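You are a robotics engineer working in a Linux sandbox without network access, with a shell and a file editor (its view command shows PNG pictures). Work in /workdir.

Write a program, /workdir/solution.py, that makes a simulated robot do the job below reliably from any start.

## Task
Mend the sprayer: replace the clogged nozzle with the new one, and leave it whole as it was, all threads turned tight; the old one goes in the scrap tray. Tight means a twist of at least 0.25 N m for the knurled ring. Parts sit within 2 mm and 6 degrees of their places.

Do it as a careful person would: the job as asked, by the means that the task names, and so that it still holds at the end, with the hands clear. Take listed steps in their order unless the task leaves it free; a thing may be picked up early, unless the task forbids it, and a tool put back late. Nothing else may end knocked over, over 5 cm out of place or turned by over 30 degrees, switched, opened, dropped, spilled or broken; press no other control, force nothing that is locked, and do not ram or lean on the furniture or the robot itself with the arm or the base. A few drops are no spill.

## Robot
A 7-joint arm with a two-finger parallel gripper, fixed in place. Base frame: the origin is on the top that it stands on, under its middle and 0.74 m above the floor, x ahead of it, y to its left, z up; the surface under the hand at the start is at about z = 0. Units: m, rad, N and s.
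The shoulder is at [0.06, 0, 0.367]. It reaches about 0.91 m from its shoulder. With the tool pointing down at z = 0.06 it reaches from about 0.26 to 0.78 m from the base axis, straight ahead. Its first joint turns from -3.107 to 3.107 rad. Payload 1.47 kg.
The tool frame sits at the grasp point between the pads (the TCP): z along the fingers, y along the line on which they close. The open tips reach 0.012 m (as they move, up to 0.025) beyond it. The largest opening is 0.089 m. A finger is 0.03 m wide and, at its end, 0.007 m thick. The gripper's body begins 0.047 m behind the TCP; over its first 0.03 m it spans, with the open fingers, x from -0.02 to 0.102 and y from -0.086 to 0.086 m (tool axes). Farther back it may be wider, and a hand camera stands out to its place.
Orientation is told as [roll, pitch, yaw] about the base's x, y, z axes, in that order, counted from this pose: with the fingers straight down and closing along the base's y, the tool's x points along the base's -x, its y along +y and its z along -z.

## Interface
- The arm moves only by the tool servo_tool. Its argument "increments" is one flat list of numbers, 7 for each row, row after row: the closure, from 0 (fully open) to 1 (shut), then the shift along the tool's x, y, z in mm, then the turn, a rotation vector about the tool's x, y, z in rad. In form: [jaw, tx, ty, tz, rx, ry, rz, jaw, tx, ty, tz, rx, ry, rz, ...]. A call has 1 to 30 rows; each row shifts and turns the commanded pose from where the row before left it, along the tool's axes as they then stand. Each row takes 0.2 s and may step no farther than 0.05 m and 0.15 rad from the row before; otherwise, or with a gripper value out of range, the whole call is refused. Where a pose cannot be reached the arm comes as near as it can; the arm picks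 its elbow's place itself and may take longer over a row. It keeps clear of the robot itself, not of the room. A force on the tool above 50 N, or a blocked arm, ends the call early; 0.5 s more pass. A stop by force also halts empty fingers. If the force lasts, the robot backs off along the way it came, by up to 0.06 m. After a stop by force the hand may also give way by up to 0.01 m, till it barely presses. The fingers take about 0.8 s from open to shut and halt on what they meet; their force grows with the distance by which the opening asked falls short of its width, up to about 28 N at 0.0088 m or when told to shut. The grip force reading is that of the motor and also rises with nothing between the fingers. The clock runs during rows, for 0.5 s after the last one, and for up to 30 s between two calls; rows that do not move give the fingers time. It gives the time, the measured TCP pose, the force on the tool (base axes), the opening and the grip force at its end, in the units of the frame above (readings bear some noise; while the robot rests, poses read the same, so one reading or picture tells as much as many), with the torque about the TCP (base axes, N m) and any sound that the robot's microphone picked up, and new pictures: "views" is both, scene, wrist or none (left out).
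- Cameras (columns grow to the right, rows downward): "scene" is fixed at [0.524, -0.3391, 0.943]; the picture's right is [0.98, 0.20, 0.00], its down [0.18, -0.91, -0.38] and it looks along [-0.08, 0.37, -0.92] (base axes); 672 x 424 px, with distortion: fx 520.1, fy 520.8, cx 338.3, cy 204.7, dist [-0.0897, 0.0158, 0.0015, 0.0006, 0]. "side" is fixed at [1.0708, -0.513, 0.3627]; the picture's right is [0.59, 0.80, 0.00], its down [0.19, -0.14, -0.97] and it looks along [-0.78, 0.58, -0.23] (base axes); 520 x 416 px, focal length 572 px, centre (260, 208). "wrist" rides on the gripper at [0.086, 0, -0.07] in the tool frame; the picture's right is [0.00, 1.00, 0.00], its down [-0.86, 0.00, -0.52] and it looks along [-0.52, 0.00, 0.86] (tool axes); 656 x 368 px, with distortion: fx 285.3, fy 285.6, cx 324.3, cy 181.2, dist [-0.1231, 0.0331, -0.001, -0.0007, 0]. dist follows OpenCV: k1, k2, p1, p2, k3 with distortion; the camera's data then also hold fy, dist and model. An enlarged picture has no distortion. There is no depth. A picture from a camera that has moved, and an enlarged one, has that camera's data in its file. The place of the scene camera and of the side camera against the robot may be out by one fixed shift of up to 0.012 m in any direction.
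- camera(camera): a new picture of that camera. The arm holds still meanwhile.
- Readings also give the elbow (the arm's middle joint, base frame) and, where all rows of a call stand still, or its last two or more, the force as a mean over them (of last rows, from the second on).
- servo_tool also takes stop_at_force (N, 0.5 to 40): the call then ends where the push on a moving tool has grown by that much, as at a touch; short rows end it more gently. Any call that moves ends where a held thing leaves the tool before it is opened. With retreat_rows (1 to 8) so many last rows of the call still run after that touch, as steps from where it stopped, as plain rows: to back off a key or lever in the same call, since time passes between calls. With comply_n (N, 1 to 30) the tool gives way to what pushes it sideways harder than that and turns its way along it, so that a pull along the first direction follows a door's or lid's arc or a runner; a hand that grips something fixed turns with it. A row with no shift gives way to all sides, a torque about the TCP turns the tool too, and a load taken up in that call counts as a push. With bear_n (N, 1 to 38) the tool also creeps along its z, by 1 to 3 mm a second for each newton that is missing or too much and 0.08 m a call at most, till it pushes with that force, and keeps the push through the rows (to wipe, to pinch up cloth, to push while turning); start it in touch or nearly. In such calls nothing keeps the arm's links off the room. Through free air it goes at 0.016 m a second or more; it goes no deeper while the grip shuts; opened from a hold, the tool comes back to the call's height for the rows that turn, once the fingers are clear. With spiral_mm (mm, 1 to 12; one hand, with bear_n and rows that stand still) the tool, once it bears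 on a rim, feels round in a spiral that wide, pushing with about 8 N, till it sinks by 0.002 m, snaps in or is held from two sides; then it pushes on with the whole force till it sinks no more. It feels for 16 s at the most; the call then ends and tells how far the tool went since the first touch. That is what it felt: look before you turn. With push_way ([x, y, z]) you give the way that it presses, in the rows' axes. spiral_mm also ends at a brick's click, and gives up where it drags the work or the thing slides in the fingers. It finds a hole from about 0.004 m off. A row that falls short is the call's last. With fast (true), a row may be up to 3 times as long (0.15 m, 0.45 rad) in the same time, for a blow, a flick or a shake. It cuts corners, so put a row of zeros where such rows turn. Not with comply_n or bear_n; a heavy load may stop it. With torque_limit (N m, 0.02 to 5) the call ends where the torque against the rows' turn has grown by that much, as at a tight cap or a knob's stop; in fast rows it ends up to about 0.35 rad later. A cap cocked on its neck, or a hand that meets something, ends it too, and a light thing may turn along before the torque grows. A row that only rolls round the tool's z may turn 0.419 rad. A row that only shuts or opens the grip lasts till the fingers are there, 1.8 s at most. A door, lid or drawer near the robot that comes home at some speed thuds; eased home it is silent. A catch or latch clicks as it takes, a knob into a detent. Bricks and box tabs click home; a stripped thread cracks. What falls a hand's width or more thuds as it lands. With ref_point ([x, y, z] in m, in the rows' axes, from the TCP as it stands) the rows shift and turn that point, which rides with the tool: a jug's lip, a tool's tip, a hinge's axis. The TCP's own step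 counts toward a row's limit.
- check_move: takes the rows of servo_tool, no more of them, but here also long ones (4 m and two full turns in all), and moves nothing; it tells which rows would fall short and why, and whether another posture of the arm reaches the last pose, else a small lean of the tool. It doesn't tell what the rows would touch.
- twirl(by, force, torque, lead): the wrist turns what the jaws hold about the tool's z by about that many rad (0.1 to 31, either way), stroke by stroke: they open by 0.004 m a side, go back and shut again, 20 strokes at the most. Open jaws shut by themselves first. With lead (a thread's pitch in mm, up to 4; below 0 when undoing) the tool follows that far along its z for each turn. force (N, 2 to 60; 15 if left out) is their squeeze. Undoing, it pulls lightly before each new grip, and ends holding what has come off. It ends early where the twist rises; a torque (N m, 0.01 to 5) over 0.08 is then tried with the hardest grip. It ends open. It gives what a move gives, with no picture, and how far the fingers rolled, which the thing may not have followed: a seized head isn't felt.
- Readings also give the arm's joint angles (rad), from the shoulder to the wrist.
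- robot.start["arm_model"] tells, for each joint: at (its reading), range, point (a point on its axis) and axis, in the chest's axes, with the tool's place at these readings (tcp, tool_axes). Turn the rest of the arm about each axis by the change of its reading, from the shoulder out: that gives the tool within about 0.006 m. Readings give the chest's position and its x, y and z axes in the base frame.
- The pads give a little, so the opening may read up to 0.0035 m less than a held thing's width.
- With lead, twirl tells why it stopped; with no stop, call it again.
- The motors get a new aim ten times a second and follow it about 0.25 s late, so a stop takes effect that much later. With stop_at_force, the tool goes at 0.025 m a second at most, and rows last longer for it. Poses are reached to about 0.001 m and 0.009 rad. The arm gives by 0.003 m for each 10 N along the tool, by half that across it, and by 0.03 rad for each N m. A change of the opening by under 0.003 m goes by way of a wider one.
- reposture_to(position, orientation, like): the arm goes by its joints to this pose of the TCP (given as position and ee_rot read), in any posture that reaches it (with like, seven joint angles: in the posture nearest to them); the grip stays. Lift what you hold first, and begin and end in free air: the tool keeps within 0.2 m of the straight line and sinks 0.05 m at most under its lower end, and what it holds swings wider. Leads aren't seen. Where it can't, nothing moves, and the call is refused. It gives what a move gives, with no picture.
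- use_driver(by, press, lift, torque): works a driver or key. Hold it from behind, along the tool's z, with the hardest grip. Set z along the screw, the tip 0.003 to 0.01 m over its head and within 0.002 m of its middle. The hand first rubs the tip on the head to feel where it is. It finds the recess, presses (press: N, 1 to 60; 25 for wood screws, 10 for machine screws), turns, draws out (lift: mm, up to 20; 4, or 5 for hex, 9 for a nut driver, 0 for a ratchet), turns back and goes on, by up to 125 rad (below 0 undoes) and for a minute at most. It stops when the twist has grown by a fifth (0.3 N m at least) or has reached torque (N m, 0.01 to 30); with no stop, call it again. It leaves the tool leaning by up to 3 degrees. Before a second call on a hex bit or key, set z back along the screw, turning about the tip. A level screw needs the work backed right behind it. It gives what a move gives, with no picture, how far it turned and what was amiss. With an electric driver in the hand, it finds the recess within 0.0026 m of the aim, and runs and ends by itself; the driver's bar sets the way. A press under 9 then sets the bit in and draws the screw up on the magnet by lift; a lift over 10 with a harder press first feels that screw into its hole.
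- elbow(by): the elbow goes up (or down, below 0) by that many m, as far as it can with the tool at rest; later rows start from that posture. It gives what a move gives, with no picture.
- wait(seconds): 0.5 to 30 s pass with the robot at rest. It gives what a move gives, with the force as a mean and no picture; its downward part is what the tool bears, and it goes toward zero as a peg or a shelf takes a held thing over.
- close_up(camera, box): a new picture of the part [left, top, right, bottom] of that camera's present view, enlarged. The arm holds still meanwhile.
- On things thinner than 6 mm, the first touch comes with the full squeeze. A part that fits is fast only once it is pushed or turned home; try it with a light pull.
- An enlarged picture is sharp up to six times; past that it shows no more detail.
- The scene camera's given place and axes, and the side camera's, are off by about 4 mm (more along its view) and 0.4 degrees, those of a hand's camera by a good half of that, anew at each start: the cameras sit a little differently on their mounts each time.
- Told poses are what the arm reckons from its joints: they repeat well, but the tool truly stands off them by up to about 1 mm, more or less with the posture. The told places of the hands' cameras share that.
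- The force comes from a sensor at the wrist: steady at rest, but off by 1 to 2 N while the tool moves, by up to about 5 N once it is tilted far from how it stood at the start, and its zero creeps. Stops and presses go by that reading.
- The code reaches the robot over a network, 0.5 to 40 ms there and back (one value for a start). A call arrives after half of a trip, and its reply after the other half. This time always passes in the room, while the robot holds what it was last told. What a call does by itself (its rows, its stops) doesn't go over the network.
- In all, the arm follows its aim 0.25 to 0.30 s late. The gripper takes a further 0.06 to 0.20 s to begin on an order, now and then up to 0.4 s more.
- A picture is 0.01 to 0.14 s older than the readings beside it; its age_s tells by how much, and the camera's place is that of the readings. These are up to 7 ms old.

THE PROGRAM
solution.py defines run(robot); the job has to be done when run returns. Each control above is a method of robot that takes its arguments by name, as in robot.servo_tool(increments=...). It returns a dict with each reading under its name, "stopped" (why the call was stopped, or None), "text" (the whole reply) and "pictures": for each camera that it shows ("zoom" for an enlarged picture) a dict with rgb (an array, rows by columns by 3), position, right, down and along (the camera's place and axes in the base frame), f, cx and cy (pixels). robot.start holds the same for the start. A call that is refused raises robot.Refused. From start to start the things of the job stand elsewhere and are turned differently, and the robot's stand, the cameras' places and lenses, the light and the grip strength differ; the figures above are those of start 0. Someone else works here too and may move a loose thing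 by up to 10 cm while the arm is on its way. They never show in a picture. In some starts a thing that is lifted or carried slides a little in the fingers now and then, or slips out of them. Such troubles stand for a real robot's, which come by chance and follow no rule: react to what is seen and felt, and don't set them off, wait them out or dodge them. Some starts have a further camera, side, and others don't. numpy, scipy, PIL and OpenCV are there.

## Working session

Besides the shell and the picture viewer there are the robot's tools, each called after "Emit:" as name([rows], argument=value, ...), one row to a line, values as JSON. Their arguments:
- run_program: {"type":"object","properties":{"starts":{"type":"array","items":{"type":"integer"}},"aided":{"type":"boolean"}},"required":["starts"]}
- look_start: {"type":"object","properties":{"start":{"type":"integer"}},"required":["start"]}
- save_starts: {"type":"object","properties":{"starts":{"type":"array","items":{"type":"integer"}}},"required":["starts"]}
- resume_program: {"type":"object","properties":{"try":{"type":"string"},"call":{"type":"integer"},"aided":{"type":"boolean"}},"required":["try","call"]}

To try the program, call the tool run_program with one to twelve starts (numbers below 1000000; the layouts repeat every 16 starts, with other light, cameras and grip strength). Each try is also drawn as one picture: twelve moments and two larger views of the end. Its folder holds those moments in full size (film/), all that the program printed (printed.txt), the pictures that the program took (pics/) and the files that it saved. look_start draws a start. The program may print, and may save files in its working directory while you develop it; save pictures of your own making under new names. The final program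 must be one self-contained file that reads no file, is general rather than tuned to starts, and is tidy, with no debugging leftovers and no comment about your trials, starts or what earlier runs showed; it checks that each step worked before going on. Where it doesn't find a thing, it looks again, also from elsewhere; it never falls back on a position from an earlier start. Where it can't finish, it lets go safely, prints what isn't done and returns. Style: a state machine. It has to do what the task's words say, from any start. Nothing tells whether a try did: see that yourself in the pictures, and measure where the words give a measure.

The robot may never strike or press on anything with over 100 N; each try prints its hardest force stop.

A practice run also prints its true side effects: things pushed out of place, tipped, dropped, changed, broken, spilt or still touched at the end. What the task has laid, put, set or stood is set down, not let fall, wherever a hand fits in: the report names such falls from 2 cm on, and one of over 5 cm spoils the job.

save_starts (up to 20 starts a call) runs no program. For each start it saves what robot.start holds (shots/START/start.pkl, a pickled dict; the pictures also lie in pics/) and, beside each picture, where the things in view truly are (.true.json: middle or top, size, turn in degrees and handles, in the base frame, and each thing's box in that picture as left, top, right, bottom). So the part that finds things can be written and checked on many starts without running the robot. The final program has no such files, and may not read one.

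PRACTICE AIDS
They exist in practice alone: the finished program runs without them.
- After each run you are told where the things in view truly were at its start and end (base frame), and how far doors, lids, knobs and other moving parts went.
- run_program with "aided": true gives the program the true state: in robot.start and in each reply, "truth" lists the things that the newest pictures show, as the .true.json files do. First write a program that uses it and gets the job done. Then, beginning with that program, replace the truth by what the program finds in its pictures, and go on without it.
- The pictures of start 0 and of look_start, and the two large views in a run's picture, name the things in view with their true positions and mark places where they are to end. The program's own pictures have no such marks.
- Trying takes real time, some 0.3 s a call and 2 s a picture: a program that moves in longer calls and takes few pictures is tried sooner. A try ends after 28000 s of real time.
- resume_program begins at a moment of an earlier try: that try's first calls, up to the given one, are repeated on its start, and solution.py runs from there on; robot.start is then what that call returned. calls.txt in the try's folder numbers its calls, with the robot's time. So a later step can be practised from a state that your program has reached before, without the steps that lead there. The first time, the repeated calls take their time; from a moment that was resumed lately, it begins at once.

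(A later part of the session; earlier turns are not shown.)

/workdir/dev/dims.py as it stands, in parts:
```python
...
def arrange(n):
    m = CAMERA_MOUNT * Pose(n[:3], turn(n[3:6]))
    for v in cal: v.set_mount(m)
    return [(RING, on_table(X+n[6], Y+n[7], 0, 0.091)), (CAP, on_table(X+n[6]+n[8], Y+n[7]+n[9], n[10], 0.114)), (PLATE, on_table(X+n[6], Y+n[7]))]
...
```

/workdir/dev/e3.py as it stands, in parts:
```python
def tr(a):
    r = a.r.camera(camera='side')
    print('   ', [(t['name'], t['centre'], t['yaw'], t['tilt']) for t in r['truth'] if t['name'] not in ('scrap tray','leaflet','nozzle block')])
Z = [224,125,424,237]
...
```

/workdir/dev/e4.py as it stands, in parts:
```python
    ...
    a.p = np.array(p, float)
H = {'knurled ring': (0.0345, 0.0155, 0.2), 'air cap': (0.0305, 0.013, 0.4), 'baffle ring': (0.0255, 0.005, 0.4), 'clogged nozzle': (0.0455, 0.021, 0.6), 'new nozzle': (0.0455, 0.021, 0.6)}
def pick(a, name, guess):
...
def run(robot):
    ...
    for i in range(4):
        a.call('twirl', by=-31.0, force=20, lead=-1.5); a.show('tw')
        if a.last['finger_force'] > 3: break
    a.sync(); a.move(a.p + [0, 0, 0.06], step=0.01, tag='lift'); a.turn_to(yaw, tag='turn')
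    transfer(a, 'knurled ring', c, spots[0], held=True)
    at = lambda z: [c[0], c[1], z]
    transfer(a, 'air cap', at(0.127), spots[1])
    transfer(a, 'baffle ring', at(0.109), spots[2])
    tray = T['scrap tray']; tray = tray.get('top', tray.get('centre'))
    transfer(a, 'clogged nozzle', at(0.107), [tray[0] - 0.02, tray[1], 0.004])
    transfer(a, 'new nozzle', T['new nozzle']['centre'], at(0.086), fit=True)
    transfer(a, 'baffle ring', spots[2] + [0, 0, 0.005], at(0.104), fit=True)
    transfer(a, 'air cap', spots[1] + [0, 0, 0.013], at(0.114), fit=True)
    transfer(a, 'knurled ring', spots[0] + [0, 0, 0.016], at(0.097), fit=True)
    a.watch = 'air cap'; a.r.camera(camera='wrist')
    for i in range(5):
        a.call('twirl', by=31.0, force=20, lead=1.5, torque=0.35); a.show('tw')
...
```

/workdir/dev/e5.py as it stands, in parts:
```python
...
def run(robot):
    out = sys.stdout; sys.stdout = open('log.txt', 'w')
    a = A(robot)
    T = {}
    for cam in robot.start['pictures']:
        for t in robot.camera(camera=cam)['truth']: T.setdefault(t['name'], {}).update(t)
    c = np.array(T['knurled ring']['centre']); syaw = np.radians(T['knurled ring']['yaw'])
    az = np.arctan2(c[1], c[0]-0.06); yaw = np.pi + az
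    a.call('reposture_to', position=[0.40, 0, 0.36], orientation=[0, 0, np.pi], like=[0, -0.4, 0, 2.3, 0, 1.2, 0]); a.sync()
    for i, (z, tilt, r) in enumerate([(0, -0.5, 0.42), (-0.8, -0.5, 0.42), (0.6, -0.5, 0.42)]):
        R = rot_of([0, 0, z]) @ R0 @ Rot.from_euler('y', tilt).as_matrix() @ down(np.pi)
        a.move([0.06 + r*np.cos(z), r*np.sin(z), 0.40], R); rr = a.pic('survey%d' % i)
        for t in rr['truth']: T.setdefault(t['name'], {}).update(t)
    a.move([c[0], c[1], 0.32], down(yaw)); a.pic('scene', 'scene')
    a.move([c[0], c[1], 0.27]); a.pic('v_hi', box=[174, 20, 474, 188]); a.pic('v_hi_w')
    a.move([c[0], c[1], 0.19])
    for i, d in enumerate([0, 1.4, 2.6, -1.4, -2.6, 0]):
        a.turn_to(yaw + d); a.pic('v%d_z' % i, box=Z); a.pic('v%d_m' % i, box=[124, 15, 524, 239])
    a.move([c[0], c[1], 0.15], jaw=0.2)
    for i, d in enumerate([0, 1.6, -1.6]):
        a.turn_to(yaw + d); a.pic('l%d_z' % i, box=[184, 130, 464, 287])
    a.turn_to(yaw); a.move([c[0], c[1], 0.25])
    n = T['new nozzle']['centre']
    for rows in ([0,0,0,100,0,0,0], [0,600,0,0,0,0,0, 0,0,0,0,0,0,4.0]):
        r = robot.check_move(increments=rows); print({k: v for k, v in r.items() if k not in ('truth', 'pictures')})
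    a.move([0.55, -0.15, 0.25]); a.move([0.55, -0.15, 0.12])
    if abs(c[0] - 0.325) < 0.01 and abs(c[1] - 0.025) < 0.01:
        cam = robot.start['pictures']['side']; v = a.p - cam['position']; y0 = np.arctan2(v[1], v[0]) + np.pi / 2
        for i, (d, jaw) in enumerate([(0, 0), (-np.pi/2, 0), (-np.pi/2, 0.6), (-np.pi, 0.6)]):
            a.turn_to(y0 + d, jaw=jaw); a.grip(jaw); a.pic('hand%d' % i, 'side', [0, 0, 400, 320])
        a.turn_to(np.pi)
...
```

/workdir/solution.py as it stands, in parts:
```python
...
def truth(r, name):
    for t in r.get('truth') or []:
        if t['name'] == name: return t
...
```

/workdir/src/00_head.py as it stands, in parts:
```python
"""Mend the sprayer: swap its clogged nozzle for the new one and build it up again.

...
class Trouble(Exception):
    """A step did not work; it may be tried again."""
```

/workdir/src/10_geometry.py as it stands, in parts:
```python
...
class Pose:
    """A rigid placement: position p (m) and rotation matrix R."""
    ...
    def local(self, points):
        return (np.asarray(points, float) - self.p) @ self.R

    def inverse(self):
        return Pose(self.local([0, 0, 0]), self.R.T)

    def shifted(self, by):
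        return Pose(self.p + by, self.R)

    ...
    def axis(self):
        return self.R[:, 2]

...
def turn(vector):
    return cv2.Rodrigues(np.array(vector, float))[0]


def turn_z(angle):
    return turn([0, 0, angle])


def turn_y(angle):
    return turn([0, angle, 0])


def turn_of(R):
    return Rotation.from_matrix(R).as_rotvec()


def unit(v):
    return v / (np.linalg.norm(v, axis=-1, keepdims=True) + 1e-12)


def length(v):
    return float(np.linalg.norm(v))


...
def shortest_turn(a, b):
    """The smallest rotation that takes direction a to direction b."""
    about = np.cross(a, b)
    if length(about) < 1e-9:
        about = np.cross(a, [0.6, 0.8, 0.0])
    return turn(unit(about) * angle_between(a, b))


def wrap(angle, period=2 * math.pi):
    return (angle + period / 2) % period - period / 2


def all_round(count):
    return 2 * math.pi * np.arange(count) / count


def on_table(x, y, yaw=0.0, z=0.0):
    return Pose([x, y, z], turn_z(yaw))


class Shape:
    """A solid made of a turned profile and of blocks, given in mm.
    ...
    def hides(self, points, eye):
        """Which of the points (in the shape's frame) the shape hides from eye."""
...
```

View /tmp/m.png

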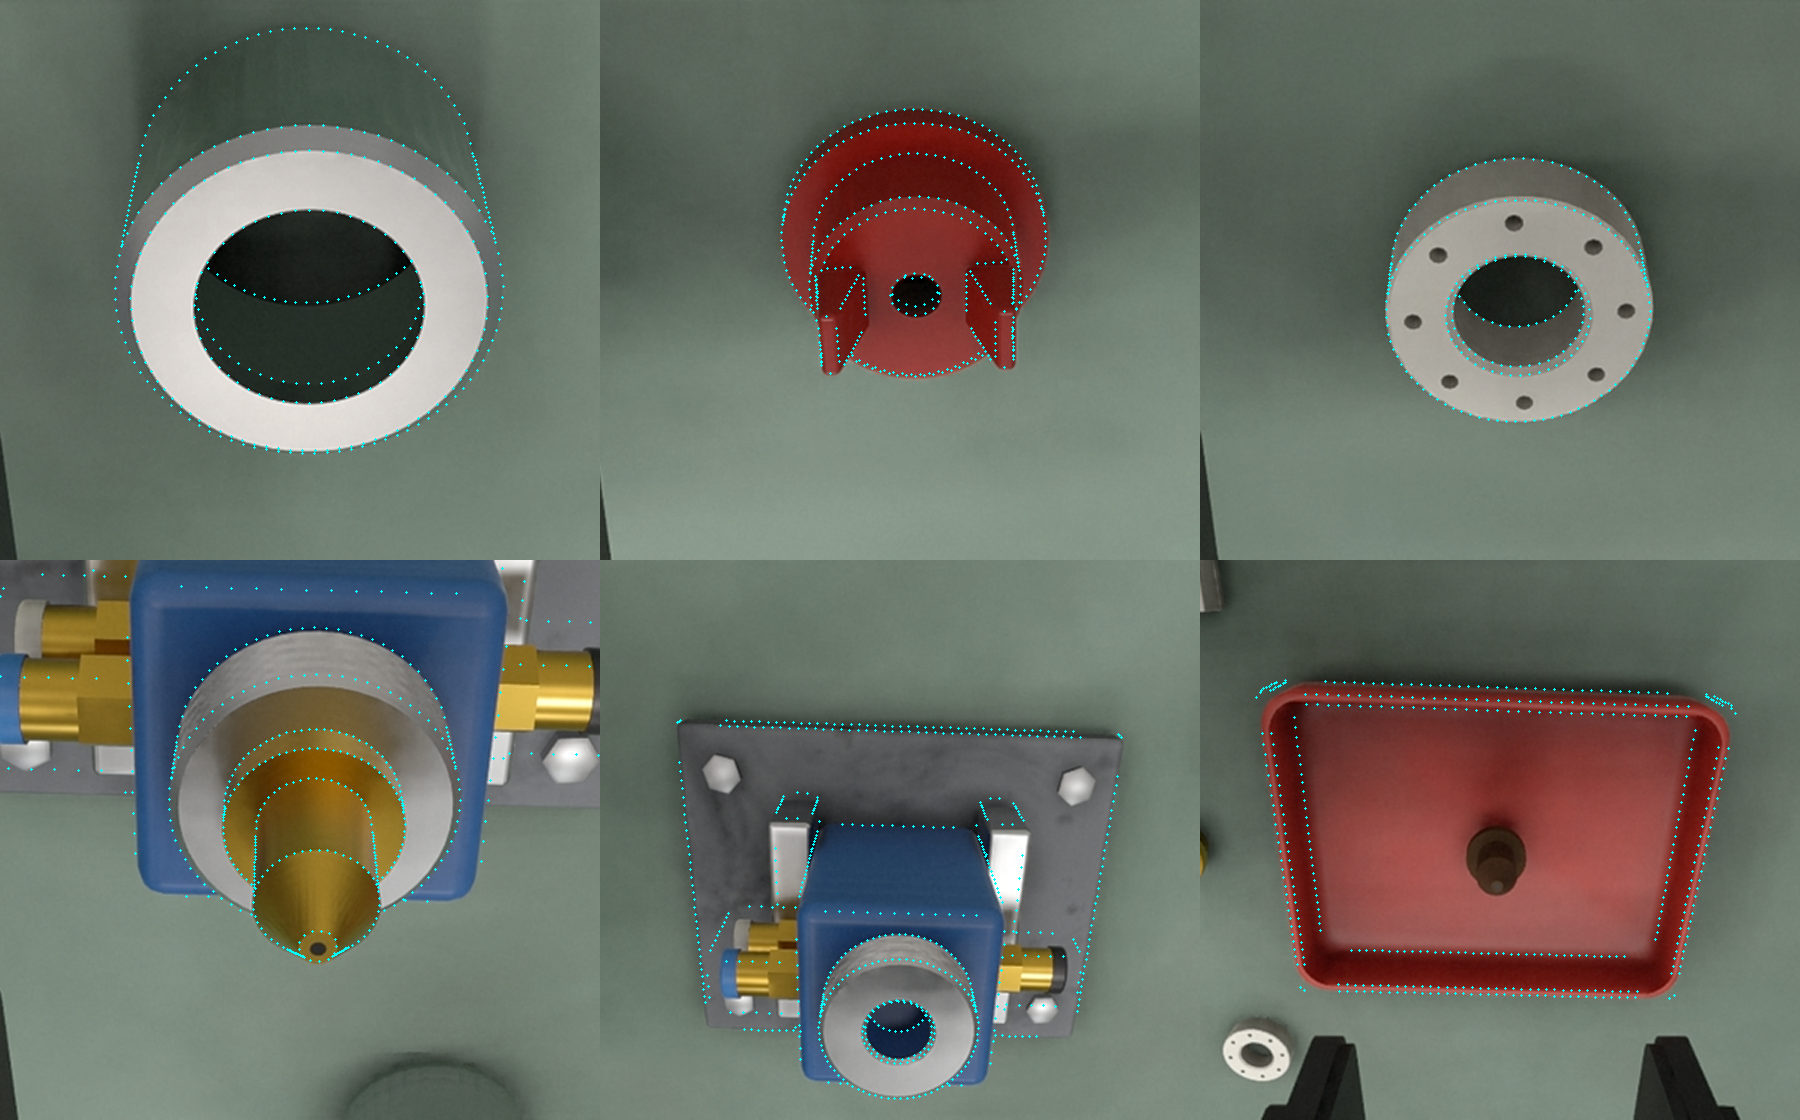

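```bash
cd /workdir && cat > src/20_models.py <<'E'


# ---------------------------------------------------------------- the things of the job

TABLE, WHITE, GREY, DARK, BROWN, BRASS, RED, BLUE, UNKNOWN = range(9)

NOZZLE = Shape([(0, 0), (6, 0), (7, 1), (7, 13), (11, 13), (11, 18.1), (7, 18.1), (7, 34.1), (2, 42.2), (0, 42.2)],
               circles=[(5.2, 7.1), (7, 7.1)], spacing=0.9)
BAFFLE = Shape([(8.2, 0), (15.15, 0), (15.15, 10), (8.2, 10), (7.5, 9.3), (7.5, 0.7), (8.2, 0)], spacing=1.1)
CAP = Shape([(7.5, 0), (16.55, 0), (16.55, 4.2), (12.6, 4.2), (12.6, 15.1), (11.6, 16.3), (2.9, 16.3), (2.9, 14),
             (7.5, 7), (7.5, 0)],
            blocks=[(6, 11.5, -4, 4, 16.3, 26.3, 8.8, 10.8, -3.8, 3.8),
                    (-11.5, -6, -4, 4, 16.3, 26.3, -10.8, -8.8, -3.8, 3.8)], spacing=1.1)
RING = Shape([(18.7, 0), (21.7, 0), (22.25, 0.5), (22.25, 29), (20.25, 31), (13.1, 31), (13.1, 27), (18.7, 27),
              (18.7, 0)])
BOSS = Shape([(7.5, 85), (18, 85), (18, 99), (8.2, 99), (7.5, 98.3), (7.5, 85)])
BODY = Shape(blocks=[(-24, 24, -23, 23, 10, 85), (-34, -24, -32, 32, 10, 40), (24, 34, -32, 32, 10, 40),
                     (24, 47, -7, 7, 54, 70), (-47, -24, -7, 7, 40, 78)], spacing=4)
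PLATE = Shape(blocks=[(-65, 65, -50, 50, 0, 10)], spacing=3)
TRAY = Shape(blocks=[(-75, -72, -55, 55, 4, 28), (72, 75, -55, 55, 4, 28), (-75, 75, -55, -52, 4, 28),
                     (-75, 75, 52, 55, 4, 28), (-75, 75, -55, 55, 0, 4)], spacing=4)
TRAY_FLOOR = 4 * MM
BLOCK = Shape(blocks=[(-45, 45, -20, 20, 0, 18)], spacing=3)
LEAFLET = Shape(blocks=[(-210, 210, -67, 126, 0, 265, -210, 210, 67, 69)], spacing=8)
STAND = Shape(blocks=[(-170, 170, -180, 180, 0, 100), (-10, 130, -70, 70, 100, 420)], spacing=12)
TABLE_TOP = Shape(blocks=[(-2000, 2000, -2000, 2000, -500, 0)], spacing=4000)


def marks(xs, ys, z):
    """Points (given in mm) at each x and y, mirrored into all four quarters."""
    return MM * np.unique([(a * x, b * y, z) for x in xs for y in ys for a in (1, -1) for b in (1, -1)], axis=0)


def panel_marks(xs, heights):
    """Points in the plane of the leaflet's sloping front."""
    return MM * np.array([(side * x, -67 + 134 * z / 265, z) for x in xs for z in heights for side in (1, -1)])


@dataclass(frozen=True, eq=False)
class Fixture:
    """A thing on the table, known by the colours at some of its points; the first lie round its axis."""
    name: str
    shape: Shape
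    colours: tuple
    pattern: list


NOT_WHITE = (TABLE, GREY, DARK, BROWN, RED, BLUE)
SPRAYER = Fixture("sprayer", PLATE, (), [
    ((RED,), marks([4], [4], 130)), ((WHITE, GREY), marks([12.5], [12.5], 122)),
    ((BLUE,), marks([20], [20], 65)), ((WHITE, GREY, DARK), marks([45, 58], [25, 43], 10)),
    ((TABLE,), np.r_[marks([76], [20, 40], 5), marks([20, 55], [61], 5)])])
SCRAP_TRAY = Fixture("scrap tray", TRAY, (RED,), [
    ((RED,), marks([20], [20], 4)), ((RED,), np.r_[marks([70], [0, 40], 26), marks([0, 55], [50], 26)]),
    ((TABLE,), np.r_[marks([84], [0, 40], 24), marks([0, 55], [64], 24)])])
NOZZLE_BLOCK = Fixture("nozzle block", BLOCK, (WHITE, GREY, DARK), [
    ((WHITE,), marks([4], [4], 18)), ((WHITE,), marks([10, 39], [14], 18)),
    ((TABLE,), np.r_[marks([53], [12], 14), marks([0, 35], [28], 14)])])
LEAFLET_STAND = Fixture("leaflet", LEAFLET, tuple(range(UNKNOWN)), [
    ((WHITE,), marks([10], [10], 132)), ((WHITE,), panel_marks([40, 100, 160], [130, 180, 250])),
    ((WHITE,), panel_marks([200], [15, 70, 130, 190, 250])),
    (NOT_WHITE, np.r_[panel_marks([235], [40, 130, 220]), panel_marks([50, 170], [295])]),
    ((TABLE,), np.r_[marks([30, 110, 190], [0], 0) - [0, 0.08, 0]])])


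@dataclass(frozen=True, eq=False)
class Part:
    """A part of the sprayer. Heights are above its foot, or of its foot above the table."""
    name: str
    shape: Shape
    colours: tuple
    seat: float      # its foot when it is set on the sprayer
    mouth: float     # its foot where the close fit begins
    grip: float      # the TCP when the hand holds it straight from above
    width: float     # its width there
    waist: float     # where it is widest, and so is held when the hand comes aslant
    lying: float     # its tilt when it lies on its side
    has_horns: bool = False


KNURLED_RING = Part("knurled ring", RING, (WHITE, GREY), 0.097, 0.105, 0.0345, 0.0445, 0.016, 90 * DEG)
AIR_CAP = Part("air cap", CAP, (RED,), 0.114, 0.122, 0.031, 0.0252, 0.002, 108 * DEG, has_horns=True)
BAFFLE_RING = Part("baffle ring", BAFFLE, (WHITE, GREY), 0.104, 0.125, 0.0267, 0.0303, 0.005, 90 * DEG)
OLD_NOZZLE = Part("clogged nozzle", NOZZLE, (BROWN,), 0.086, 0.099, 0.0455, 0.014, 0.0155, 104 * DEG)
NEW_NOZZLE = Part("new nozzle", NOZZLE, (BRASS,), 0.086, 0.099, 0.0455, 0.014, 0.0155, 104 * DEG)
RING_HOME = 0.091
THREAD_PITCH = 1.5


def resting(shape, x, y, tilt=0.0, heading=0.0, spin=0.0, floor=0.0):
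    """The pose of a shape that rests on the floor with its middle over x, y."""
    turned = Pose(R=turn_z(heading) @ turn_y(tilt) @ turn_z(spin))
    middle = turned(shape.middle)
    return turned.shifted([x - middle[0], y - middle[1], floor - turned(shape.points)[:, 2].min()])


def tip_reach(opening):
    """How far the fingertips stand beyond the TCP; they swing on links of 55 mm."""
    return 0.012 - 0.04204 + math.sqrt(0.055 ** 2 - (opening / 2 - 0.009) ** 2)


def finger_blocks(opening, extra=0.0):
    y, tip, x = opening / 2 / MM - extra, tip_reach(opening) / MM + extra, 15 + extra

    def span(side, thickness):
        return sorted((side * y, side * (y + thickness + 2 * extra)))

    return [block for side in (1, -1) for block in (
        (-x, x, *span(side, 7), tip - 10, tip), (-x, x, *span(side, 15), tip - 38, tip - 10),
        (-x - 5, x + 5, *span(side, 52), tip - 85, tip - 38, -x - 3, x + 3, *span(side, 24)))]


def hand_shape(opening):
    """The fingers and, with 5 mm to spare, the gripper's body, the camera, its strut and the last link."""
    return Shape(blocks=[*finger_blocks(opening), (-43, 43, -55, 55, -150, -42, -25, 25, -51, 51),
                         (66, 112, -20, 20, -108, -62), (20, 90, -20, 20, -145, -92),
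                         (-60, -20, -30, 30, -122, -71), (-44, 44, -44, 57, -290, -145)], spacing=8)


WRIST = Shape(blocks=[(-130, -20, -100, 100, -300, -195)], spacing=12)
E
cat > src/30_vision.py <<'E'


# ---------------------------------------------------------------- pictures

CAMERA_MOUNT = Pose([0.0856, 0.0, -0.0707], [[0, -0.8558, -0.5172], [1, 0, 0], [0, -0.5172, 0.8558]])
EDGE_CONTRAST = 1.6
# Each colour as it differs from the table's: log(red / green), log(blue / green), log(brightness).
SWATCHES = np.array([
    (TABLE, 0, 0, 0), (TABLE, 0, 0, -0.8), (WHITE, 0.16, 0.07, 0.35), (GREY, 0.13, 0.12, -0.45),
    (DARK, 0.1, 0.08, -1.6), (DARK, -0.4, 0.1, -1.4), (BROWN, 0.48, -0.24, -1.3), (BRASS, 0.42, -0.85, -0.8),
    (BRASS, 0.25, -0.45, 0.4), (RED, 0.65, 0.05, -0.1), (RED, 1.0, 0.03, -1.3), (BLUE, -0.3, 0.5, -0.5)])
TONE_WEIGHTS = np.array([1, 1, 0.15], np.float32)


def tone(rgb):
    red, green, blue = np.moveaxis(np.log(cv2.GaussianBlur(rgb, (0, 0), 0.8) + 8), -1, 0)
    return np.stack([red - green, blue - green, (red + green + blue) / 3], -1)


def table_tone(views):
    """The table's colour in this light: the greenest of the large, well-lit surfaces."""
    tones = np.concatenate([tone(view.rgb)[::4, ::4].reshape(-1, 3) for view in views])
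    tones = tones[tones[:, 2] > np.percentile(tones[:, 2], 35)]
    middle = np.median(tones[np.argsort(tones[:, 0] + tones[:, 1])[:len(tones) // 4]], 0)
    for _ in range(3):
        middle = np.median(tones[np.linalg.norm((tones - middle)[:, :2], axis=1) < 0.06], 0)
    return middle


class View:
    """A picture of the hand camera, with the hand's place and the camera's mount."""

    def __init__(self, picture, tcp, opening, mount):
        rgb = np.ascontiguousarray(picture["rgb"][..., :3])
        self.f, self.centre = picture["f"], np.array([picture["cx"], picture["cy"]], float)
        if picture.get("dist") is not None:
            plain = np.array([[self.f, 0, self.centre[0]], [0, self.f, self.centre[1]], [0, 0, 1]])
            lens = plain.copy()
            lens[1, 1] = picture.get("fy", self.f)
            rgb = cv2.undistort(rgb, lens, np.array(picture["dist"], float), None, plain)
        self.rgb = rgb.astype(np.float32)
        self.size = np.array(rgb.shape[1::-1])
        self.image = 60 * np.log(cv2.GaussianBlur(self.rgb, (0, 0), 0.9) + 25)
        axes = np.c_[picture["right"], picture["down"], picture["along"]]
        self.tool = Pose(tcp, Rotation.from_matrix(axes @ CAMERA_MOUNT.R.T).as_matrix())
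        self.fingers = (Shape(blocks=finger_blocks(opening, 1.0), spacing=20), self.tool)
        self.camera = self.tool * mount
        self.colours = None

    def project(self, points):
        q = self.camera.local(points)
        return self.f * q[..., :2] / np.maximum(q[..., 2:], 0.005) + self.centre

    def ray(self, pixel):
        return unit(self.camera.R @ [*(pixel - self.centre) / self.f, 1])

    def at_height(self, pixel, z):
        ray = self.ray(pixel)
        return self.camera.p + ray * (z - self.camera.p[2]) / min(ray[2], -0.001)

    def scale(self, point):
        """Pixels per metre at a point."""
        return self.f / max(self.camera.local(point)[2], 0.02)

    def cover(self, shape, pose):
        """The pixels that a shape covers; bores count as filled."""
        mask = np.zeros(self.size[::-1], np.uint8)
        for piece in [shape.points] if len(shape.profile) else shape.blocks:
            if self.camera.local(pose(piece))[:, 2].max() > 0:
                cv2.fillConvexPoly(mask, cv2.convexHull(self.project(pose(piece)).round().astype(np.int32)), 1)
        return mask.astype(bool)

    def name_colours(self, table):
        tones = tone(self.rgb) - table
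        apart = [np.square((tones - swatch) * TONE_WEIGHTS).sum(-1) for swatch in SWATCHES[:, 1:].astype(np.float32)]
        self.colours = SWATCHES[:, 0].astype(np.uint8)[np.argmin(apart, 0)]
        self.blank(*self.fingers)

    def blank(self, shape, pose):
        self.colours[self.cover(shape, pose)] = UNKNOWN

    def colour_at(self, points):
        column, row = np.moveaxis(self.project(points).round().astype(int) + 1, -1, 0)
        framed = np.pad(self.colours, 1, constant_values=UNKNOWN)
        return framed[row.clip(0, self.size[1] + 1), column.clip(0, self.size[0] + 1)]

    def sees(self, points, others=()):
        """Which points lie in the picture and are hidden neither by the fingers nor by the others."""
        pixels = self.project(points)
        seen = (pixels > 3).all(1) & (pixels < self.size - 4).all(1)
        for shape, pose in (self.fingers, *others):
            seen[seen] = ~shape.hides(pose.local(points[seen]), pose.local(self.camera.p))
        return seen

    def outline(self, shape, pose, others=()):
        """The visible edge points of a shape: in its own frame, in the picture, and their normals there."""
        edges = shape.edges(pose.local(self.camera.p))
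        edges = edges[self.sees(pose(edges[:, 0]), [(shape, pose), *others])]
        pixels = self.project(pose(edges[:, 0]))
        along = unit(self.project(pose(edges[:, 0] + CELL * edges[:, 1])) - pixels)
        return edges[:, 0], pixels, along[:, ::-1] * [1, -1]

    def nearest_edges(self, pixels, normals, reach):
        """For each pixel, the offset along its normal to a clear edge, and that edge's clearness (0 to 1)."""
        steps = np.arange(-math.ceil(reach) - 2.0, math.ceil(reach) + 2.5)
        line = pixels[:, None] + steps[None, :, None] * normals[:, None]
        aside = 1.5 * (normals[:, ::-1] * [1, -1])[:, None]
        left, middle, right = (cv2.remap(self.image, (line + k * aside).astype(np.float32), None,
                                         cv2.INTER_LINEAR, borderMode=cv2.BORDER_REPLICATE) for k in (-1, 0, 1))
        mean = (left + middle + right) / 3
        across = np.linalg.norm(mean[:, 2:] - mean[:, :-2], axis=2) / 2
        along = np.linalg.norm(right - left, axis=2)[:, 2:-2] / 3
        before, peak, after = across[:, :-2], across[:, 1:-1], across[:, 2:]
        clear = clearness(peak, along) * ((peak >= before) & (peak > after))
        offset = steps[2:-2] + 0.5 * (before - after) / np.minimum(before - 2 * peak + after, -1e-6)
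        best = np.argmax(clear * peak ** 0.15 * np.exp(-(steps[2:-2] / reach) ** 2), axis=1)
        rows = np.arange(len(pixels))
        return np.clip(offset[rows, best], -reach - 1, reach + 1), clear[rows, best]

    def edge_maps(self, count, shrink):
        """How clear an edge runs near each place, for so many directions, on a coarser grid."""
        image = cv2.GaussianBlur(self.image, (0, 0), 1.0)
        dy, dx = np.gradient(image, axis=(0, 1))
        slopes = [np.linalg.norm(math.cos(a) * dx + math.sin(a) * dy, axis=2) for a in all_round(count) / 2]
        near = np.ones((2 * shrink + 1,) * 2, np.uint8)
        return [cv2.dilate(clearness(across, slopes[k - count // 2]), near)[::shrink, ::shrink]
                for k, across in enumerate(slopes)]


def clearness(across, along):
    excess = np.maximum(across - 1.5 * along, 0) ** 2
    return excess / (excess + EDGE_CONTRAST ** 2)


def fit(views, arrange, spread, others=(), reaches=(8, 5, 3, 2, 2)):
    """Adjusts numbers until the edges of a model lie on those of the pictures.

    arrange(numbers) gives the model as (shape, pose) pairs, and may set the views' cameras.
    spread is how far each number is expected to lie from zero; others only hide the model.
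    Returns the numbers and the share of the model's edges borne out by the worst of the pictures.
    """
    spread = np.array(spread, float)
    numbers = np.zeros(len(spread))
    for reach in reaches:
        model = arrange(numbers)
        matches = []
        for view, (k, (shape, pose)) in itertools.product(views, enumerate(model)):
            points, pixels, normals = view.outline(shape, pose, [*model[:k], *model[k + 1:], *others])
            if len(points) >= 12:
                offset, clear = view.nearest_edges(pixels, normals, reach)
                matches.append((view, k, points, normals, pixels + offset[:, None] * normals, clear))
        if not matches:
            return numbers, 0.0

        def misses(values):
            placed = arrange(values)
            return np.concatenate([((view.project(placed[k][1](points)) - found) * normals).sum(1)
                                   for view, k, points, normals, found, _ in matches])

        clear = np.concatenate([match[5] for match in matches])
        miss = misses(numbers)
        slope = np.stack([(misses(numbers + nudge) - miss) / 1e-3 for nudge in np.diag(spread * 1e-3)], 1)
        step = np.zeros(len(spread))
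        for width in (reach, 0.6 * reach, 0.4 * reach, 0.4 * reach):
            weight = clear / (1 + ((miss + slope @ step) / width) ** 2) ** 2 / (6 * reach)
            step = -np.linalg.solve((slope.T * weight) @ slope + np.eye(len(spread)),
                                    slope.T @ (weight * miss) + numbers / spread)
        numbers = numbers + step * spread
    arrange(numbers)
    borne_out = clear * np.exp(-((miss + slope @ step) / 1.6) ** 2)
    owner = np.concatenate([[views.index(match[0])] * len(match[2]) for match in matches])
    return numbers, min(borne_out[owner == k].sum() / ((owner == k).sum() + 1e-6) for k in range(len(views)))


def refine(views, shape, pose, others=(), shift=(0.003, 0.003, 0.003), tilt=0.1, reaches=(12, 8, 5, 3, 2, 2)):
    """Fits a shape's pose; shift (base axes) and tilt tell how far out it may be."""
    def placed(numbers):
        return (pose * Pose(shape.middle, turn(numbers[3:])) * Pose(-shape.middle)).shifted(numbers[:3])

    spread = np.maximum([*shift, tilt, tilt, 0.2 if shape.blocks else 0], 1e-6)
    numbers, support = fit(views, lambda n: [(shape, placed(n))], spread, others, reaches)
    return placed(numbers), support


def agreement(views, pattern, places):
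    """How well the colours in the views agree with a pattern, for each place (x, y, yaw)."""
    x, y, yaw = places.T[:, :, None]
    score = np.ones(len(places))
    for colours, points in pattern:
        px, py, pz = points.T
        world = np.stack([x + np.cos(yaw) * px - np.sin(yaw) * py, y + np.sin(yaw) * px + np.cos(yaw) * py,
                          pz + 0 * x], -1)
        found = np.stack([view.colour_at(world) for view in views])
        score *= np.isin(found, colours).sum((0, 2)) / ((found != UNKNOWN).sum((0, 2)) + 0.2 * len(points))
    return score ** (1 / len(pattern))


GRID_STEP = 0.01
GRID = np.mgrid[-0.1:1.0:GRID_STEP, -0.9:0.9:GRID_STEP].transpose(1, 2, 0)


def locate(views, fixture):
    """Searches the whole table for a fixture's colours; gives its pose, or None."""
    places = np.c_[GRID.reshape(-1, 2), np.zeros(GRID[..., 0].size)]
    places = places[agreement(views, fixture.pattern[:1], places) > 0.15]
    offsets = np.c_[np.zeros((24, 2)), all_round(24)]
    steps = np.array(list(itertools.product((-1, 0, 1), repeat=3))) * [0.006, 0.006, 0.1]
    for shrink in (1, 0.7, 0.5, 0.3, 0.2):
        places = (places[:, None] + offsets).reshape(-1, 3)
        score = agreement(views, fixture.pattern, places)
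        places, offsets = places[np.argsort(-score)[:30]], steps * shrink
    if score.max(initial=0) < 0.6:
        return None
    x, y, yaw = places[0]
    pose = on_table(x, y, yaw)
    best = max(views, key=lambda view: np.count_nonzero(view.colour_at(pose(fixture.shape.points)) != UNKNOWN))
    return refine([best], fixture.shape, pose, shift=(0.004, 0.004, 0), tilt=0, reaches=(4, 3, 2, 2))[0]


def patches(view, part, others):
    """Where the view shows patches of the part's colour and about its size, apart from the others."""
    mask = np.isin(view.colours, part.colours)
    for shape, pose in others:
        mask &= ~cv2.dilate(view.cover(shape, pose).astype(np.uint8), np.ones((5, 5), np.uint8)).astype(bool)
    mask = cv2.morphologyEx(mask.astype(np.uint8), cv2.MORPH_OPEN, np.ones((2, 2), np.uint8))
    _, _, stats, middles = cv2.connectedComponentsWithStats(mask)
    for (_, _, width, height, area), middle in zip(stats[1:], middles[1:]):
        point = view.at_height(middle, part.shape.middle[2])
        size = 2 * part.shape.radius * view.scale(point)
        if area > 0.03 * size ** 2 and max(width, height) < 1.5 * size:
            yield point, area / size ** 2


def colour_share(view, part, pose):
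    seen = view.colours[view.cover(part.shape, pose)]
    return np.isin(seen, part.colours).sum() / (np.count_nonzero(seen != UNKNOWN) + 1)


def best_matches(view, part, poses, count):
    """Slides the outline of each pose over the picture; gives the best few, moved to where they match."""
    shrink, directions, border = 4, 12, 100
    own_colour = cv2.blur(np.isin(view.colours, part.colours).astype(np.float32), (41, 41))[::shrink, ::shrink]
    maps = [np.pad(edges, border) for edges in view.edge_maps(directions, shrink)]
    rows, columns = own_colour.shape
    matches = []
    for pose in poses:
        middle = pose(part.shape.middle)
        _, pixels, normals = view.outline(part.shape, pose)
        offsets = ((pixels - view.project(middle)) / shrink).round().astype(int).clip(-border, border) + border
        ways = (np.arctan2(normals[:, 1], normals[:, 0]) / math.pi * directions).round().astype(int) % directions
        score = sum(maps[way][v:v + rows, u:u + columns] for (u, v), way in zip(offsets, ways)) / (len(ways) + 20)
        score = score + 0.2 * cv2.dilate(own_colour, np.ones((21, 21), np.uint8))
        pixel = shrink * np.array(np.unravel_index(score.argmax(), score.shape)[::-1])
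        matches.append((score.max(), pose.shifted(view.at_height(pixel, middle[2]) - middle)))
    return [pose for _, pose in sorted(matches, key=lambda match: -match[0])[:count]]


def meeting_point(views, points):
    """Where the views' lines of sight through the points come nearest, and by how much they miss."""
    rays = [unit(point - view.camera.p) for view, point in zip(views, points)]
    across = [np.eye(3) - np.outer(ray, ray) for ray in rays]
    meeting = np.linalg.lstsq(sum(across), sum(a @ p for a, p in zip(across, points)), rcond=None)[0]
    return meeting, sum(length(a @ (meeting - p)) for a, p in zip(across, points))
E
cat > src/40_arm.py <<'E'


# ---------------------------------------------------------------- the arm and its camera

SHOULDER = np.array([0.06, 0.0])
FINGERS_DOWN = np.diag([1.0, -1.0, -1.0])
FULL_OPENING = 0.089
MAX_SPIN = 2.6


def to_polar(pose):
    """A hand's pose as the arm sees it: reach, bearing, height, lean (sideways, inward) and spin."""
    x, y = pose.p[:2] - SHOULDER
    bearing = math.atan2(y, x)
    R = turn_z(-bearing) @ pose.R
    lean = shortest_turn(-UP, R[:, 2])
    return np.array([math.hypot(x, y), bearing, pose.p[2], *turn_of(lean)[:2], Pose(R=lean.T @ R).yaw])


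def from_polar(reach, bearing, height, sideways=0.0, inward=0.0, spin=0.0):
    place = SHOULDER + reach * np.array([math.cos(bearing), math.sin(bearing)])
    return Pose([*place, height], turn_z(bearing) @ turn([sideways, inward, 0]) @ turn_z(spin) @ FINGERS_DOWN)


def trace(route, step=0.03, swing=0.14):
    """The poses along a route of polar places, at most step and swing apart."""
    poses = [from_polar(*route[0])]
    for a, b in zip(route, route[1:]):
        change = b - a
        way = length([change[0], max(a[0], b[0]) * change[1], change[2]])
        count = math.ceil(max(way / step, (abs(change[1]) + length(change[3:])) / swing) - 1e-6)
        poses += [from_polar(*(a + change * k / count)) for k in range(1, count + 1)]
    return poses


class Arm:
    """Moves the hand. Every move starts from the measured pose and is checked on arrival."""

    def __init__(self, robot):
        self.robot, self.reply, self.jaw = robot, robot.start, 0.0

    @property
    def pose(self):
        turned = Rotation.from_euler("xyz", self.reply["ee_rot"]).as_matrix()
        return Pose(self.reply["position"], turned @ np.diag([-1.0, 1.0, -1.0]))

    @property
    def polar(self):
        place, last_joint = to_polar(self.pose), self.reply["joint angles"][6]
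        place[5] = wrap(place[5] + last_joint) - last_joint
        return place

    @property
    def opening(self):
        return self.reply["opening"]

    @property
    def is_holding(self):
        return self.opening > 0.005 and self.reply["finger_force"] > 5

    def near(self, pose):
        """The polar place of a pose that is reached without winding the wrist."""
        place, spin = to_polar(pose), self.polar[5]
        place[5] = spin + wrap(place[5] - spin)
        return place

    def _rows(self, poses):
        steps = [a.inverse() * b for a, b in zip(poses, poses[1:])]
        return [[self.jaw, *step.p / MM, *turn_of(step.R)] for step in steps]

    def _still(self, count):
        return [[self.jaw, 0, 0, 0, 0, 0, 0]] * count

    def _servo(self, rows, **options):
        """Runs the rows; tells whether something stopped them."""
        held = self.is_holding and self.jaw == 1
        for first in range(0, len(rows), 30):
            self.reply = self.robot.servo_tool(increments=np.ravel(rows[first:first + 30]).tolist(), **options)
            if held and not self.is_holding:
                raise Trouble("the part slipped out of the fingers")
            if self.reply["stopped"]:
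                return True
        return False

    def can_follow(self, route):
        rows = self._rows(trace(route, 0.12, 0.7))[:30]
        return not rows or "would fall short" not in self.robot.check_move(increments=np.ravel(rows).tolist())

    def follow(self, route, step=0.03):
        """Goes through free air, by way of the polar places."""
        if self._servo(self._rows(trace([self.polar, *route], step)) + self._still(1)):
            raise Trouble(f"the arm was stopped: {self.reply['stopped']}")
        if length(self.pose.p - from_polar(*route[-1]).p) > 0.01:
            raise Trouble("the arm fell short of its aim")

    def go(self, pose, step=0.02):
        self.follow([self.near(pose)], step)

    def settle(self, pose):
        """Takes up the small error that a move leaves."""
        for _ in range(4):
            error = self.pose.inverse() * pose
            if length(error.p) < 0.25 * MM and length(turn_of(error.R)) < 0.005:
                break
            self.go(pose)

    def feel(self, pose, force, step=0.004):
        """Goes slowly toward the pose; tells whether the hand met something on the way."""
        return self._servo(self._rows(trace([self.polar, self.near(pose)], step)), stop_at_force=force)

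    def bear(self, force, **options):
        """Presses along the fingers, giving way to the sides."""
        self._servo(self._still(12), bear_n=force, **options)

    def open_to(self, opening):
        jaw = float(np.clip(1 - opening / FULL_OPENING, 0, 1))
        if jaw != self.jaw:
            self.jaw = jaw
            self._servo(self._still(3))

    def twirl(self, by, **options):
        """Turns the ring along its thread; gives the reason why it stopped, if any."""
        self.reply = self.robot.twirl(by=by, force=20, lead=math.copysign(THREAD_PITCH, by), **options)
        self.jaw = 1.0 if self.is_holding else 1 - self.opening / FULL_OPENING
        return self.reply["stopped"]


class Camera:
    """The hand camera."""

    def __init__(self, robot, arm):
        self.robot, self.arm = robot, arm
        self.mount, self.table = CAMERA_MOUNT, None
        self.lens = robot.start["pictures"]["wrist"]

    def _view(self, picture):
        view = View(picture, self.arm.pose.p, self.arm.opening, self.mount)
        if self.table is not None:
            view.name_colours(self.table)
        return view

    def look(self):
        return self._view(self.robot.camera(camera="wrist")["pictures"]["wrist"])

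    def look_at(self, point, span=0.125):
        """An enlarged picture, span wide at the point."""
        size = np.array(self.lens["rgb"].shape[1::-1])
        q = (self.arm.pose * self.mount).local(point)
        scale = self.lens["f"] / max(q[2], 0.05)
        half = size / 2 * min(1, span * scale / size[0])
        middle = np.clip(q[:2] * scale + [self.lens["cx"], self.lens["cy"]], half, size - half)
        box = np.r_[middle - half, middle + half].round().astype(int).tolist()
        return self._view(self.robot.close_up(camera="wrist", box=box)["pictures"]["zoom"])
E
cat > dev/build.sh <<'E'
#!/bin/bash
# usage: dev/build.sh [dev files...]  -> solution.py
cd /workdir; cat src/*.py "$@" > solution.py; python3 -m py_compile solution.py && wc -l solution.py
E
chmod +x dev/build.sh
cat > dev/rec.py <<'E'


import pickle, sys, time, traceback
np.set_printoptions(precision=4, suppress=True, linewidth=200)
class Recorder:
    """dev only: logs calls, keeps pictures with readings and truth"""
    def __init__(s, robot):
        s._r = robot; s.start = robot.start; s.Refused = robot.Refused; s.last = robot.start; s.n = 0; s.k = 0; s.truth = {}; s.tag = ''
        s.note(robot.start)
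    def note(s, r):
        for t in r.get('truth') or []: s.truth.setdefault(t['name'], {}).update(t)
    def __getattr__(s, name):
        def call(**k):
            r = getattr(s._r, name)(**k); s.k += 1; s.note(r)
            if name in ('camera', 'close_up'):
                p = list(r['pictures'].values())[0]
                pickle.dump(dict(pic=p, pose=(s.last['position'], s.last['ee_rot']), opening=s.last['opening'], truth=r.get('truth'), tag=s.tag), open('v%03d.pkl' % s.n, 'wb'))
                print('      #%d pic v%03d %s' % (s.k, s.n, s.tag)); s.n += 1
            elif name == 'check_move':
                if 'would fall short' in r: print('      #%d short' % s.k, str(r['would fall short'])[:150])
            else:
                s.last = r; o = {a: b for a, b in k.items() if a != 'increments'}
                print('      #%d %s%s %s t%.0f p%s r%s F%s T%s op %s/%s j7 %.2f %s %s %s' % (s.k, name[:5], len(k.get('increments', [])) // 7 or '', o or '', r['time_s'], r['position'], r['ee_rot'], r['contact_force'], r['wrist_torque'][2], r['opening'], r['finger_force'], r['joint angles'][6], r.get('fingers rolled', ''), r['stopped'] or '', r.get('sound', '')))
            return r
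        return call
def logged(main):
    def run(robot):
        out = sys.stdout; sys.stdout = open('log.txt', 'w', buffering=1)
        try: main(Recorder(robot))
        except Exception: traceback.print_exc(file=sys.stdout); out.write(traceback.format_exc()[-600:])
        sys.stdout.close(); sys.stdout = out
        L = [l for l in open('log.txt') if l.startswith('!')]
        print(''.join(L)[-700:])
    return run
E
cat > dev/e7.py <<'E'
@logged
def run(robot):
    arm = Arm(robot); cam = Camera(robot, arm)
    for c in robot.start['pictures']: robot.note(robot._r.camera(camera=c))
    up = arm.polar; up[2] = 0.42; arm.follow([up])
    b = np.array([0.9, 0.45, 0, -0.45, -0.9]) * (1 if up[1] > 0 else -1)
    for az in b:
        arm.follow([np.array([0.40, az, 0.40, 0, -0.5, 0])]); cam.look()
    pickle.dump(robot.truth, open('truth.pkl', 'wb'))
    c = np.array(robot.truth['knurled ring']['centre']); P = to_polar(Pose(c, FINGERS_DOWN))
    for z, spin in ((0.3, 0), (0.2, 0), (0.2, 1.3), (0.2, 2.5), (0.16, 0.6), (0.2, -1.3), (0.2, -2.5), (0.16, -1.9)):
        arm.follow([np.array([P[0], P[1], z, 0, 0, spin])]); cam.look_at(c * [1, 1, 0] + [0, 0, 0.115 if z < 0.25 else 0.06], 0.125 if z < 0.25 else 0.32)
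    for z in (0.2, 0.18, 0.22):
        t = from_polar(P[0], P[1], z); arm.follow([to_polar(t)]); arm.settle(t); print('settled', (arm.pose.p - t.p) * 1000)
E
dev/build.sh dev/rec.py dev/e7.py
```

```text
799 solution.py
```

Emit:
run_program(starts=[17,18,21,24,25,27,29,31], aided=true)

```text
start 17: the program ran to its end; ended at 53 s after 45 calls; force stops 0; side effects: none; picture: runs/011_start17/film.png
truly, at the start (base frame, m): new nozzle middle [0.464, 0.233, 0.01], turned 175.0 degrees; air cap middle [0.325, 0.075, 0.127], turned 0.0 degrees; knurled ring middle [0.325, 0.075, 0.106], turned 0.0 degrees; scrap tray top [0.605, 0.035, 0.004], turned 0.0 degrees; leaflet middle [0.337, 0.383, 0.133], turned -12.0 degrees; nozzle block middle [0.492, 0.171, 0.009], turned 15.0 degrees
truly, at the end (base frame, m): new nozzle middle [0.464, 0.233, 0.01], turned 175.0 degrees; air cap middle [0.325, 0.075, 0.127], turned 0.0 degrees; knurled ring middle [0.325, 0.075, 0.106], turned 0.0 degrees; clogged nozzle middle [0.325, 0.075, 0.107], turned 0.0 degrees; scrap tray top [0.605, 0.035, 0.004], turned 0.0 degrees; nozzle block middle [0.492, 0.171, 0.009], turned 15.0 degrees; leaflet middle [0.337, 0.383, 0.133], turned -12.0 degrees; scrap tray middle [0.605, 0.035, 0.014], turned 0.0 degrees

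start 18: the program ran to its end; ended at 52 s after 45 calls; force stops 0; side effects: none; picture: runs/011_start18/film.png
truly, at the start (base frame, m): new nozzle middle [0.554, 0.142, 0.021], turned 135.0 degrees; air cap middle [0.425, 0.025, 0.127], turned 0.0 degrees; knurled ring middle [0.425, 0.025, 0.106], turned 0.0 degrees; scrap tray top [0.705, -0.015, 0.004], turned 0.0 degrees
truly, at the end (base frame, m): new nozzle middle [0.554, 0.142, 0.021], turned 135.0 degrees; air cap middle [0.425, 0.025, 0.127], turned 0.0 degrees; knurled ring middle [0.425, 0.025, 0.106], turned 0.0 degrees; clogged nozzle middle [0.425, 0.025, 0.107], turned 0.0 degrees; scrap tray top [0.705, -0.015, 0.004], turned 0.0 degrees; nozzle block middle [0.57, 0.08, 0.009], turned 0.0 degrees; leaflet middle [0.499, 0.282, 0.133], turned -2.0 degrees; scrap tray middle [0.705, -0.015, 0.014], turned 0.0 degrees

start 21: the program ran to its end; ended at 56 s after 45 calls; force stops 0; side effects: none; picture: runs/011_start21/film.png
truly, at the start (base frame, m): new nozzle middle [0.265, 0.001, 0.021], turned -55.0 degrees; air cap middle [0.325, 0.125, 0.127], turned 0.0 degrees; knurled ring middle [0.325, 0.125, 0.106], turned 0.0 degrees; clogged nozzle middle [0.325, 0.125, 0.107], turned 0.0 degrees; scrap tray top [0.605, 0.085, 0.004], turned 0.0 degrees; leaflet middle [0.394, 0.406, 0.133], turned -10.0 degrees; nozzle block middle [0.47, 0.18, 0.009], turned 0.0 degrees; scrap tray middle [0.605, 0.085, 0.014], turned 0.0 degrees
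truly, at the end (base frame, m): new nozzle middle [0.265, 0.001, 0.021], turned -55.0 degrees; air cap middle [0.325, 0.125, 0.127], turned 0.0 degrees; knurled ring middle [0.325, 0.125, 0.106], turned 0.0 degrees; clogged nozzle middle [0.325, 0.125, 0.107], turned 0.0 degrees; scrap tray top [0.605, 0.085, 0.004], turned 0.0 degrees; nozzle block middle [0.47, 0.18, 0.009], turned 0.0 degrees; leaflet middle [0.394, 0.406, 0.133], turned -10.0 degrees; scrap tray middle [0.605, 0.085, 0.014], turned 0.0 degrees

start 24: the program ran to its end; ended at 55 s after 45 calls; force stops 0; side effects: none; picture: runs/011_start24/film.png
truly, at the start (base frame, m): new nozzle middle [0.336, -0.228, 0.021], turned -14.0 degrees; air cap middle [0.283, -0.177, 0.127], turned -45.0 degrees; knurled ring middle [0.283, -0.177, 0.106], turned -45.0 degrees; scrap tray top [0.453, -0.403, 0.004], turned -45.0 degrees
truly, at the end (base frame, m): new nozzle middle [0.336, -0.228, 0.021], turned -14.0 degrees; air cap middle [0.283, -0.177, 0.127], turned -45.0 degrees; knurled ring middle [0.283, -0.177, 0.106], turned -45.0 degrees; clogged nozzle middle [0.283, -0.177, 0.107], turned -45.0 degrees; scrap tray top [0.453, -0.403, 0.004], turned -45.0 degrees; nozzle block middle [0.424, -0.24, 0.009], turned -45.0 degrees; leaflet middle [0.558, -0.093, 0.133], turned -59.0 degrees; scrap tray middle [0.453, -0.403, 0.014], turned -45.0 degrees

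start 25: the program ran to its end; ended at 54 s after 45 calls; force stops 0; side effects: none; picture: runs/011_start25/film.png
truly, at the start (base frame, m): new nozzle middle [0.457, -0.011, 0.021], turned -164.0 degrees; air cap middle [0.375, 0.025, 0.127], turned 0.0 degrees; knurled ring middle [0.375, 0.025, 0.106], turned 0.0 degrees; scrap tray top [0.655, -0.015, 0.004], turned 0.0 degrees; leaflet middle [0.392, 0.312, 0.133], turned 1.0 degrees; nozzle block middle [0.52, 0.08, 0.009], turned 0.0 degrees
truly, at the end (base frame, m): new nozzle middle [0.457, -0.011, 0.021], turned -164.0 degrees; air cap middle [0.375, 0.025, 0.127], turned 0.0 degrees; knurled ring middle [0.375, 0.025, 0.106], turned 0.0 degrees; clogged nozzle middle [0.375, 0.025, 0.107], turned 0.0 degrees; scrap tray top [0.655, -0.015, 0.004], turned 0.0 degrees; nozzle block middle [0.52, 0.08, 0.009], turned 0.0 degrees; leaflet middle [0.392, 0.312, 0.133], turned 1.0 degrees; scrap tray middle [0.655, -0.015, 0.014], turned 0.0 degrees

start 27: the program ran to its end; ended at 54 s after 45 calls; force stops 0; side effects: none; picture: runs/011_start27/film.png
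truly, at the start (base frame, m): new nozzle middle [0.224, -0.095, 0.021], turned 90.0 degrees; air cap middle [0.325, -0.025, 0.127], turned 0.0 degrees; knurled ring middle [0.325, -0.025, 0.106], turned 0.0 degrees; scrap tray top [0.605, -0.065, 0.004], turned 0.0 degrees; leaflet middle [0.367, 0.203, 0.133], turned -3.0 degrees; nozzle block middle [0.47, 0.03, 0.009], turned 0.0 degrees; scrap tray middle [0.605, -0.065, 0.014], turned 0.0 degrees
truly, at the end (base frame, m): new nozzle middle [0.224, -0.095, 0.021], turned 90.0 degrees; air cap middle [0.325, -0.025, 0.127], turned 0.0 degrees; knurled ring middle [0.325, -0.025, 0.106], turned 0.0 degrees; clogged nozzle middle [0.325, -0.025, 0.107], turned 0.0 degrees; scrap tray top [0.605, -0.065, 0.004], turned 0.0 degrees; leaflet middle [0.367, 0.203, 0.133], turned -3.0 degrees; nozzle block middle [0.47, 0.03, 0.009], turned 0.0 degrees; scrap tray middle [0.605, -0.065, 0.014], turned 0.0 degrees

start 29: the program ran to its end; ended at 53 s after 43 calls; force stops 0; side effects: none; picture: runs/011_start29/film.png
truly, at the start (base frame, m): new nozzle middle [0.353, 0.094, 0.021], turned -109.0 degrees; air cap middle [0.375, -0.025, 0.127], turned 0.0 degrees; knurled ring middle [0.375, -0.025, 0.106], turned 0.0 degrees; scrap tray top [0.655, -0.065, 0.004], turned 0.0 degrees
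truly, at the end (base frame, m): new nozzle middle [0.353, 0.094, 0.021], turned -109.0 degrees; air cap middle [0.375, -0.025, 0.127], turned 0.0 degrees; knurled ring middle [0.375, -0.025, 0.106], turned 0.0 degrees; clogged nozzle middle [0.375, -0.025, 0.107], turned 0.0 degrees; scrap tray top [0.655, -0.065, 0.004], turned 0.0 degrees; nozzle block middle [0.52, 0.03, 0.009], turned 0.0 degrees; leaflet middle [0.427, 0.253, 0.133], turned -6.0 degrees; scrap tray middle [0.655, -0.065, 0.014], turned 0.0 degrees

start 31: the program ran to its end; ended at 53 s after 45 calls; force stops 0; side effects: none; picture: runs/011_start31/film.png
truly, at the start (base frame, m): new nozzle middle [0.436, -0.033, 0.021], turned 18.0 degrees; air cap middle [0.275, 0.075, 0.127], turned 0.0 degrees; knurled ring middle [0.275, 0.075, 0.106], turned 0.0 degrees; scrap tray top [0.555, 0.035, 0.004], turned 0.0 degrees; leaflet middle [0.371, 0.333, 0.133], turned -13.0 degrees
truly, at the end (base frame, m): new nozzle middle [0.436, -0.033, 0.021], turned 18.0 degrees; air cap middle [0.275, 0.075, 0.127], turned 0.0 degrees; knurled ring middle [0.275, 0.075, 0.106], turned 0.0 degrees; clogged nozzle middle [0.275, 0.075, 0.107], turned 0.0 degrees; scrap tray top [0.555, 0.035, 0.004], turned 0.0 degrees; nozzle block middle [0.42, 0.13, 0.009], turned 0.0 degrees; leaflet middle [0.371, 0.333, 0.133], turned -13.0 degrees; scrap tray middle [0.555, 0.035, 0.014], turned 0.0 degrees
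```

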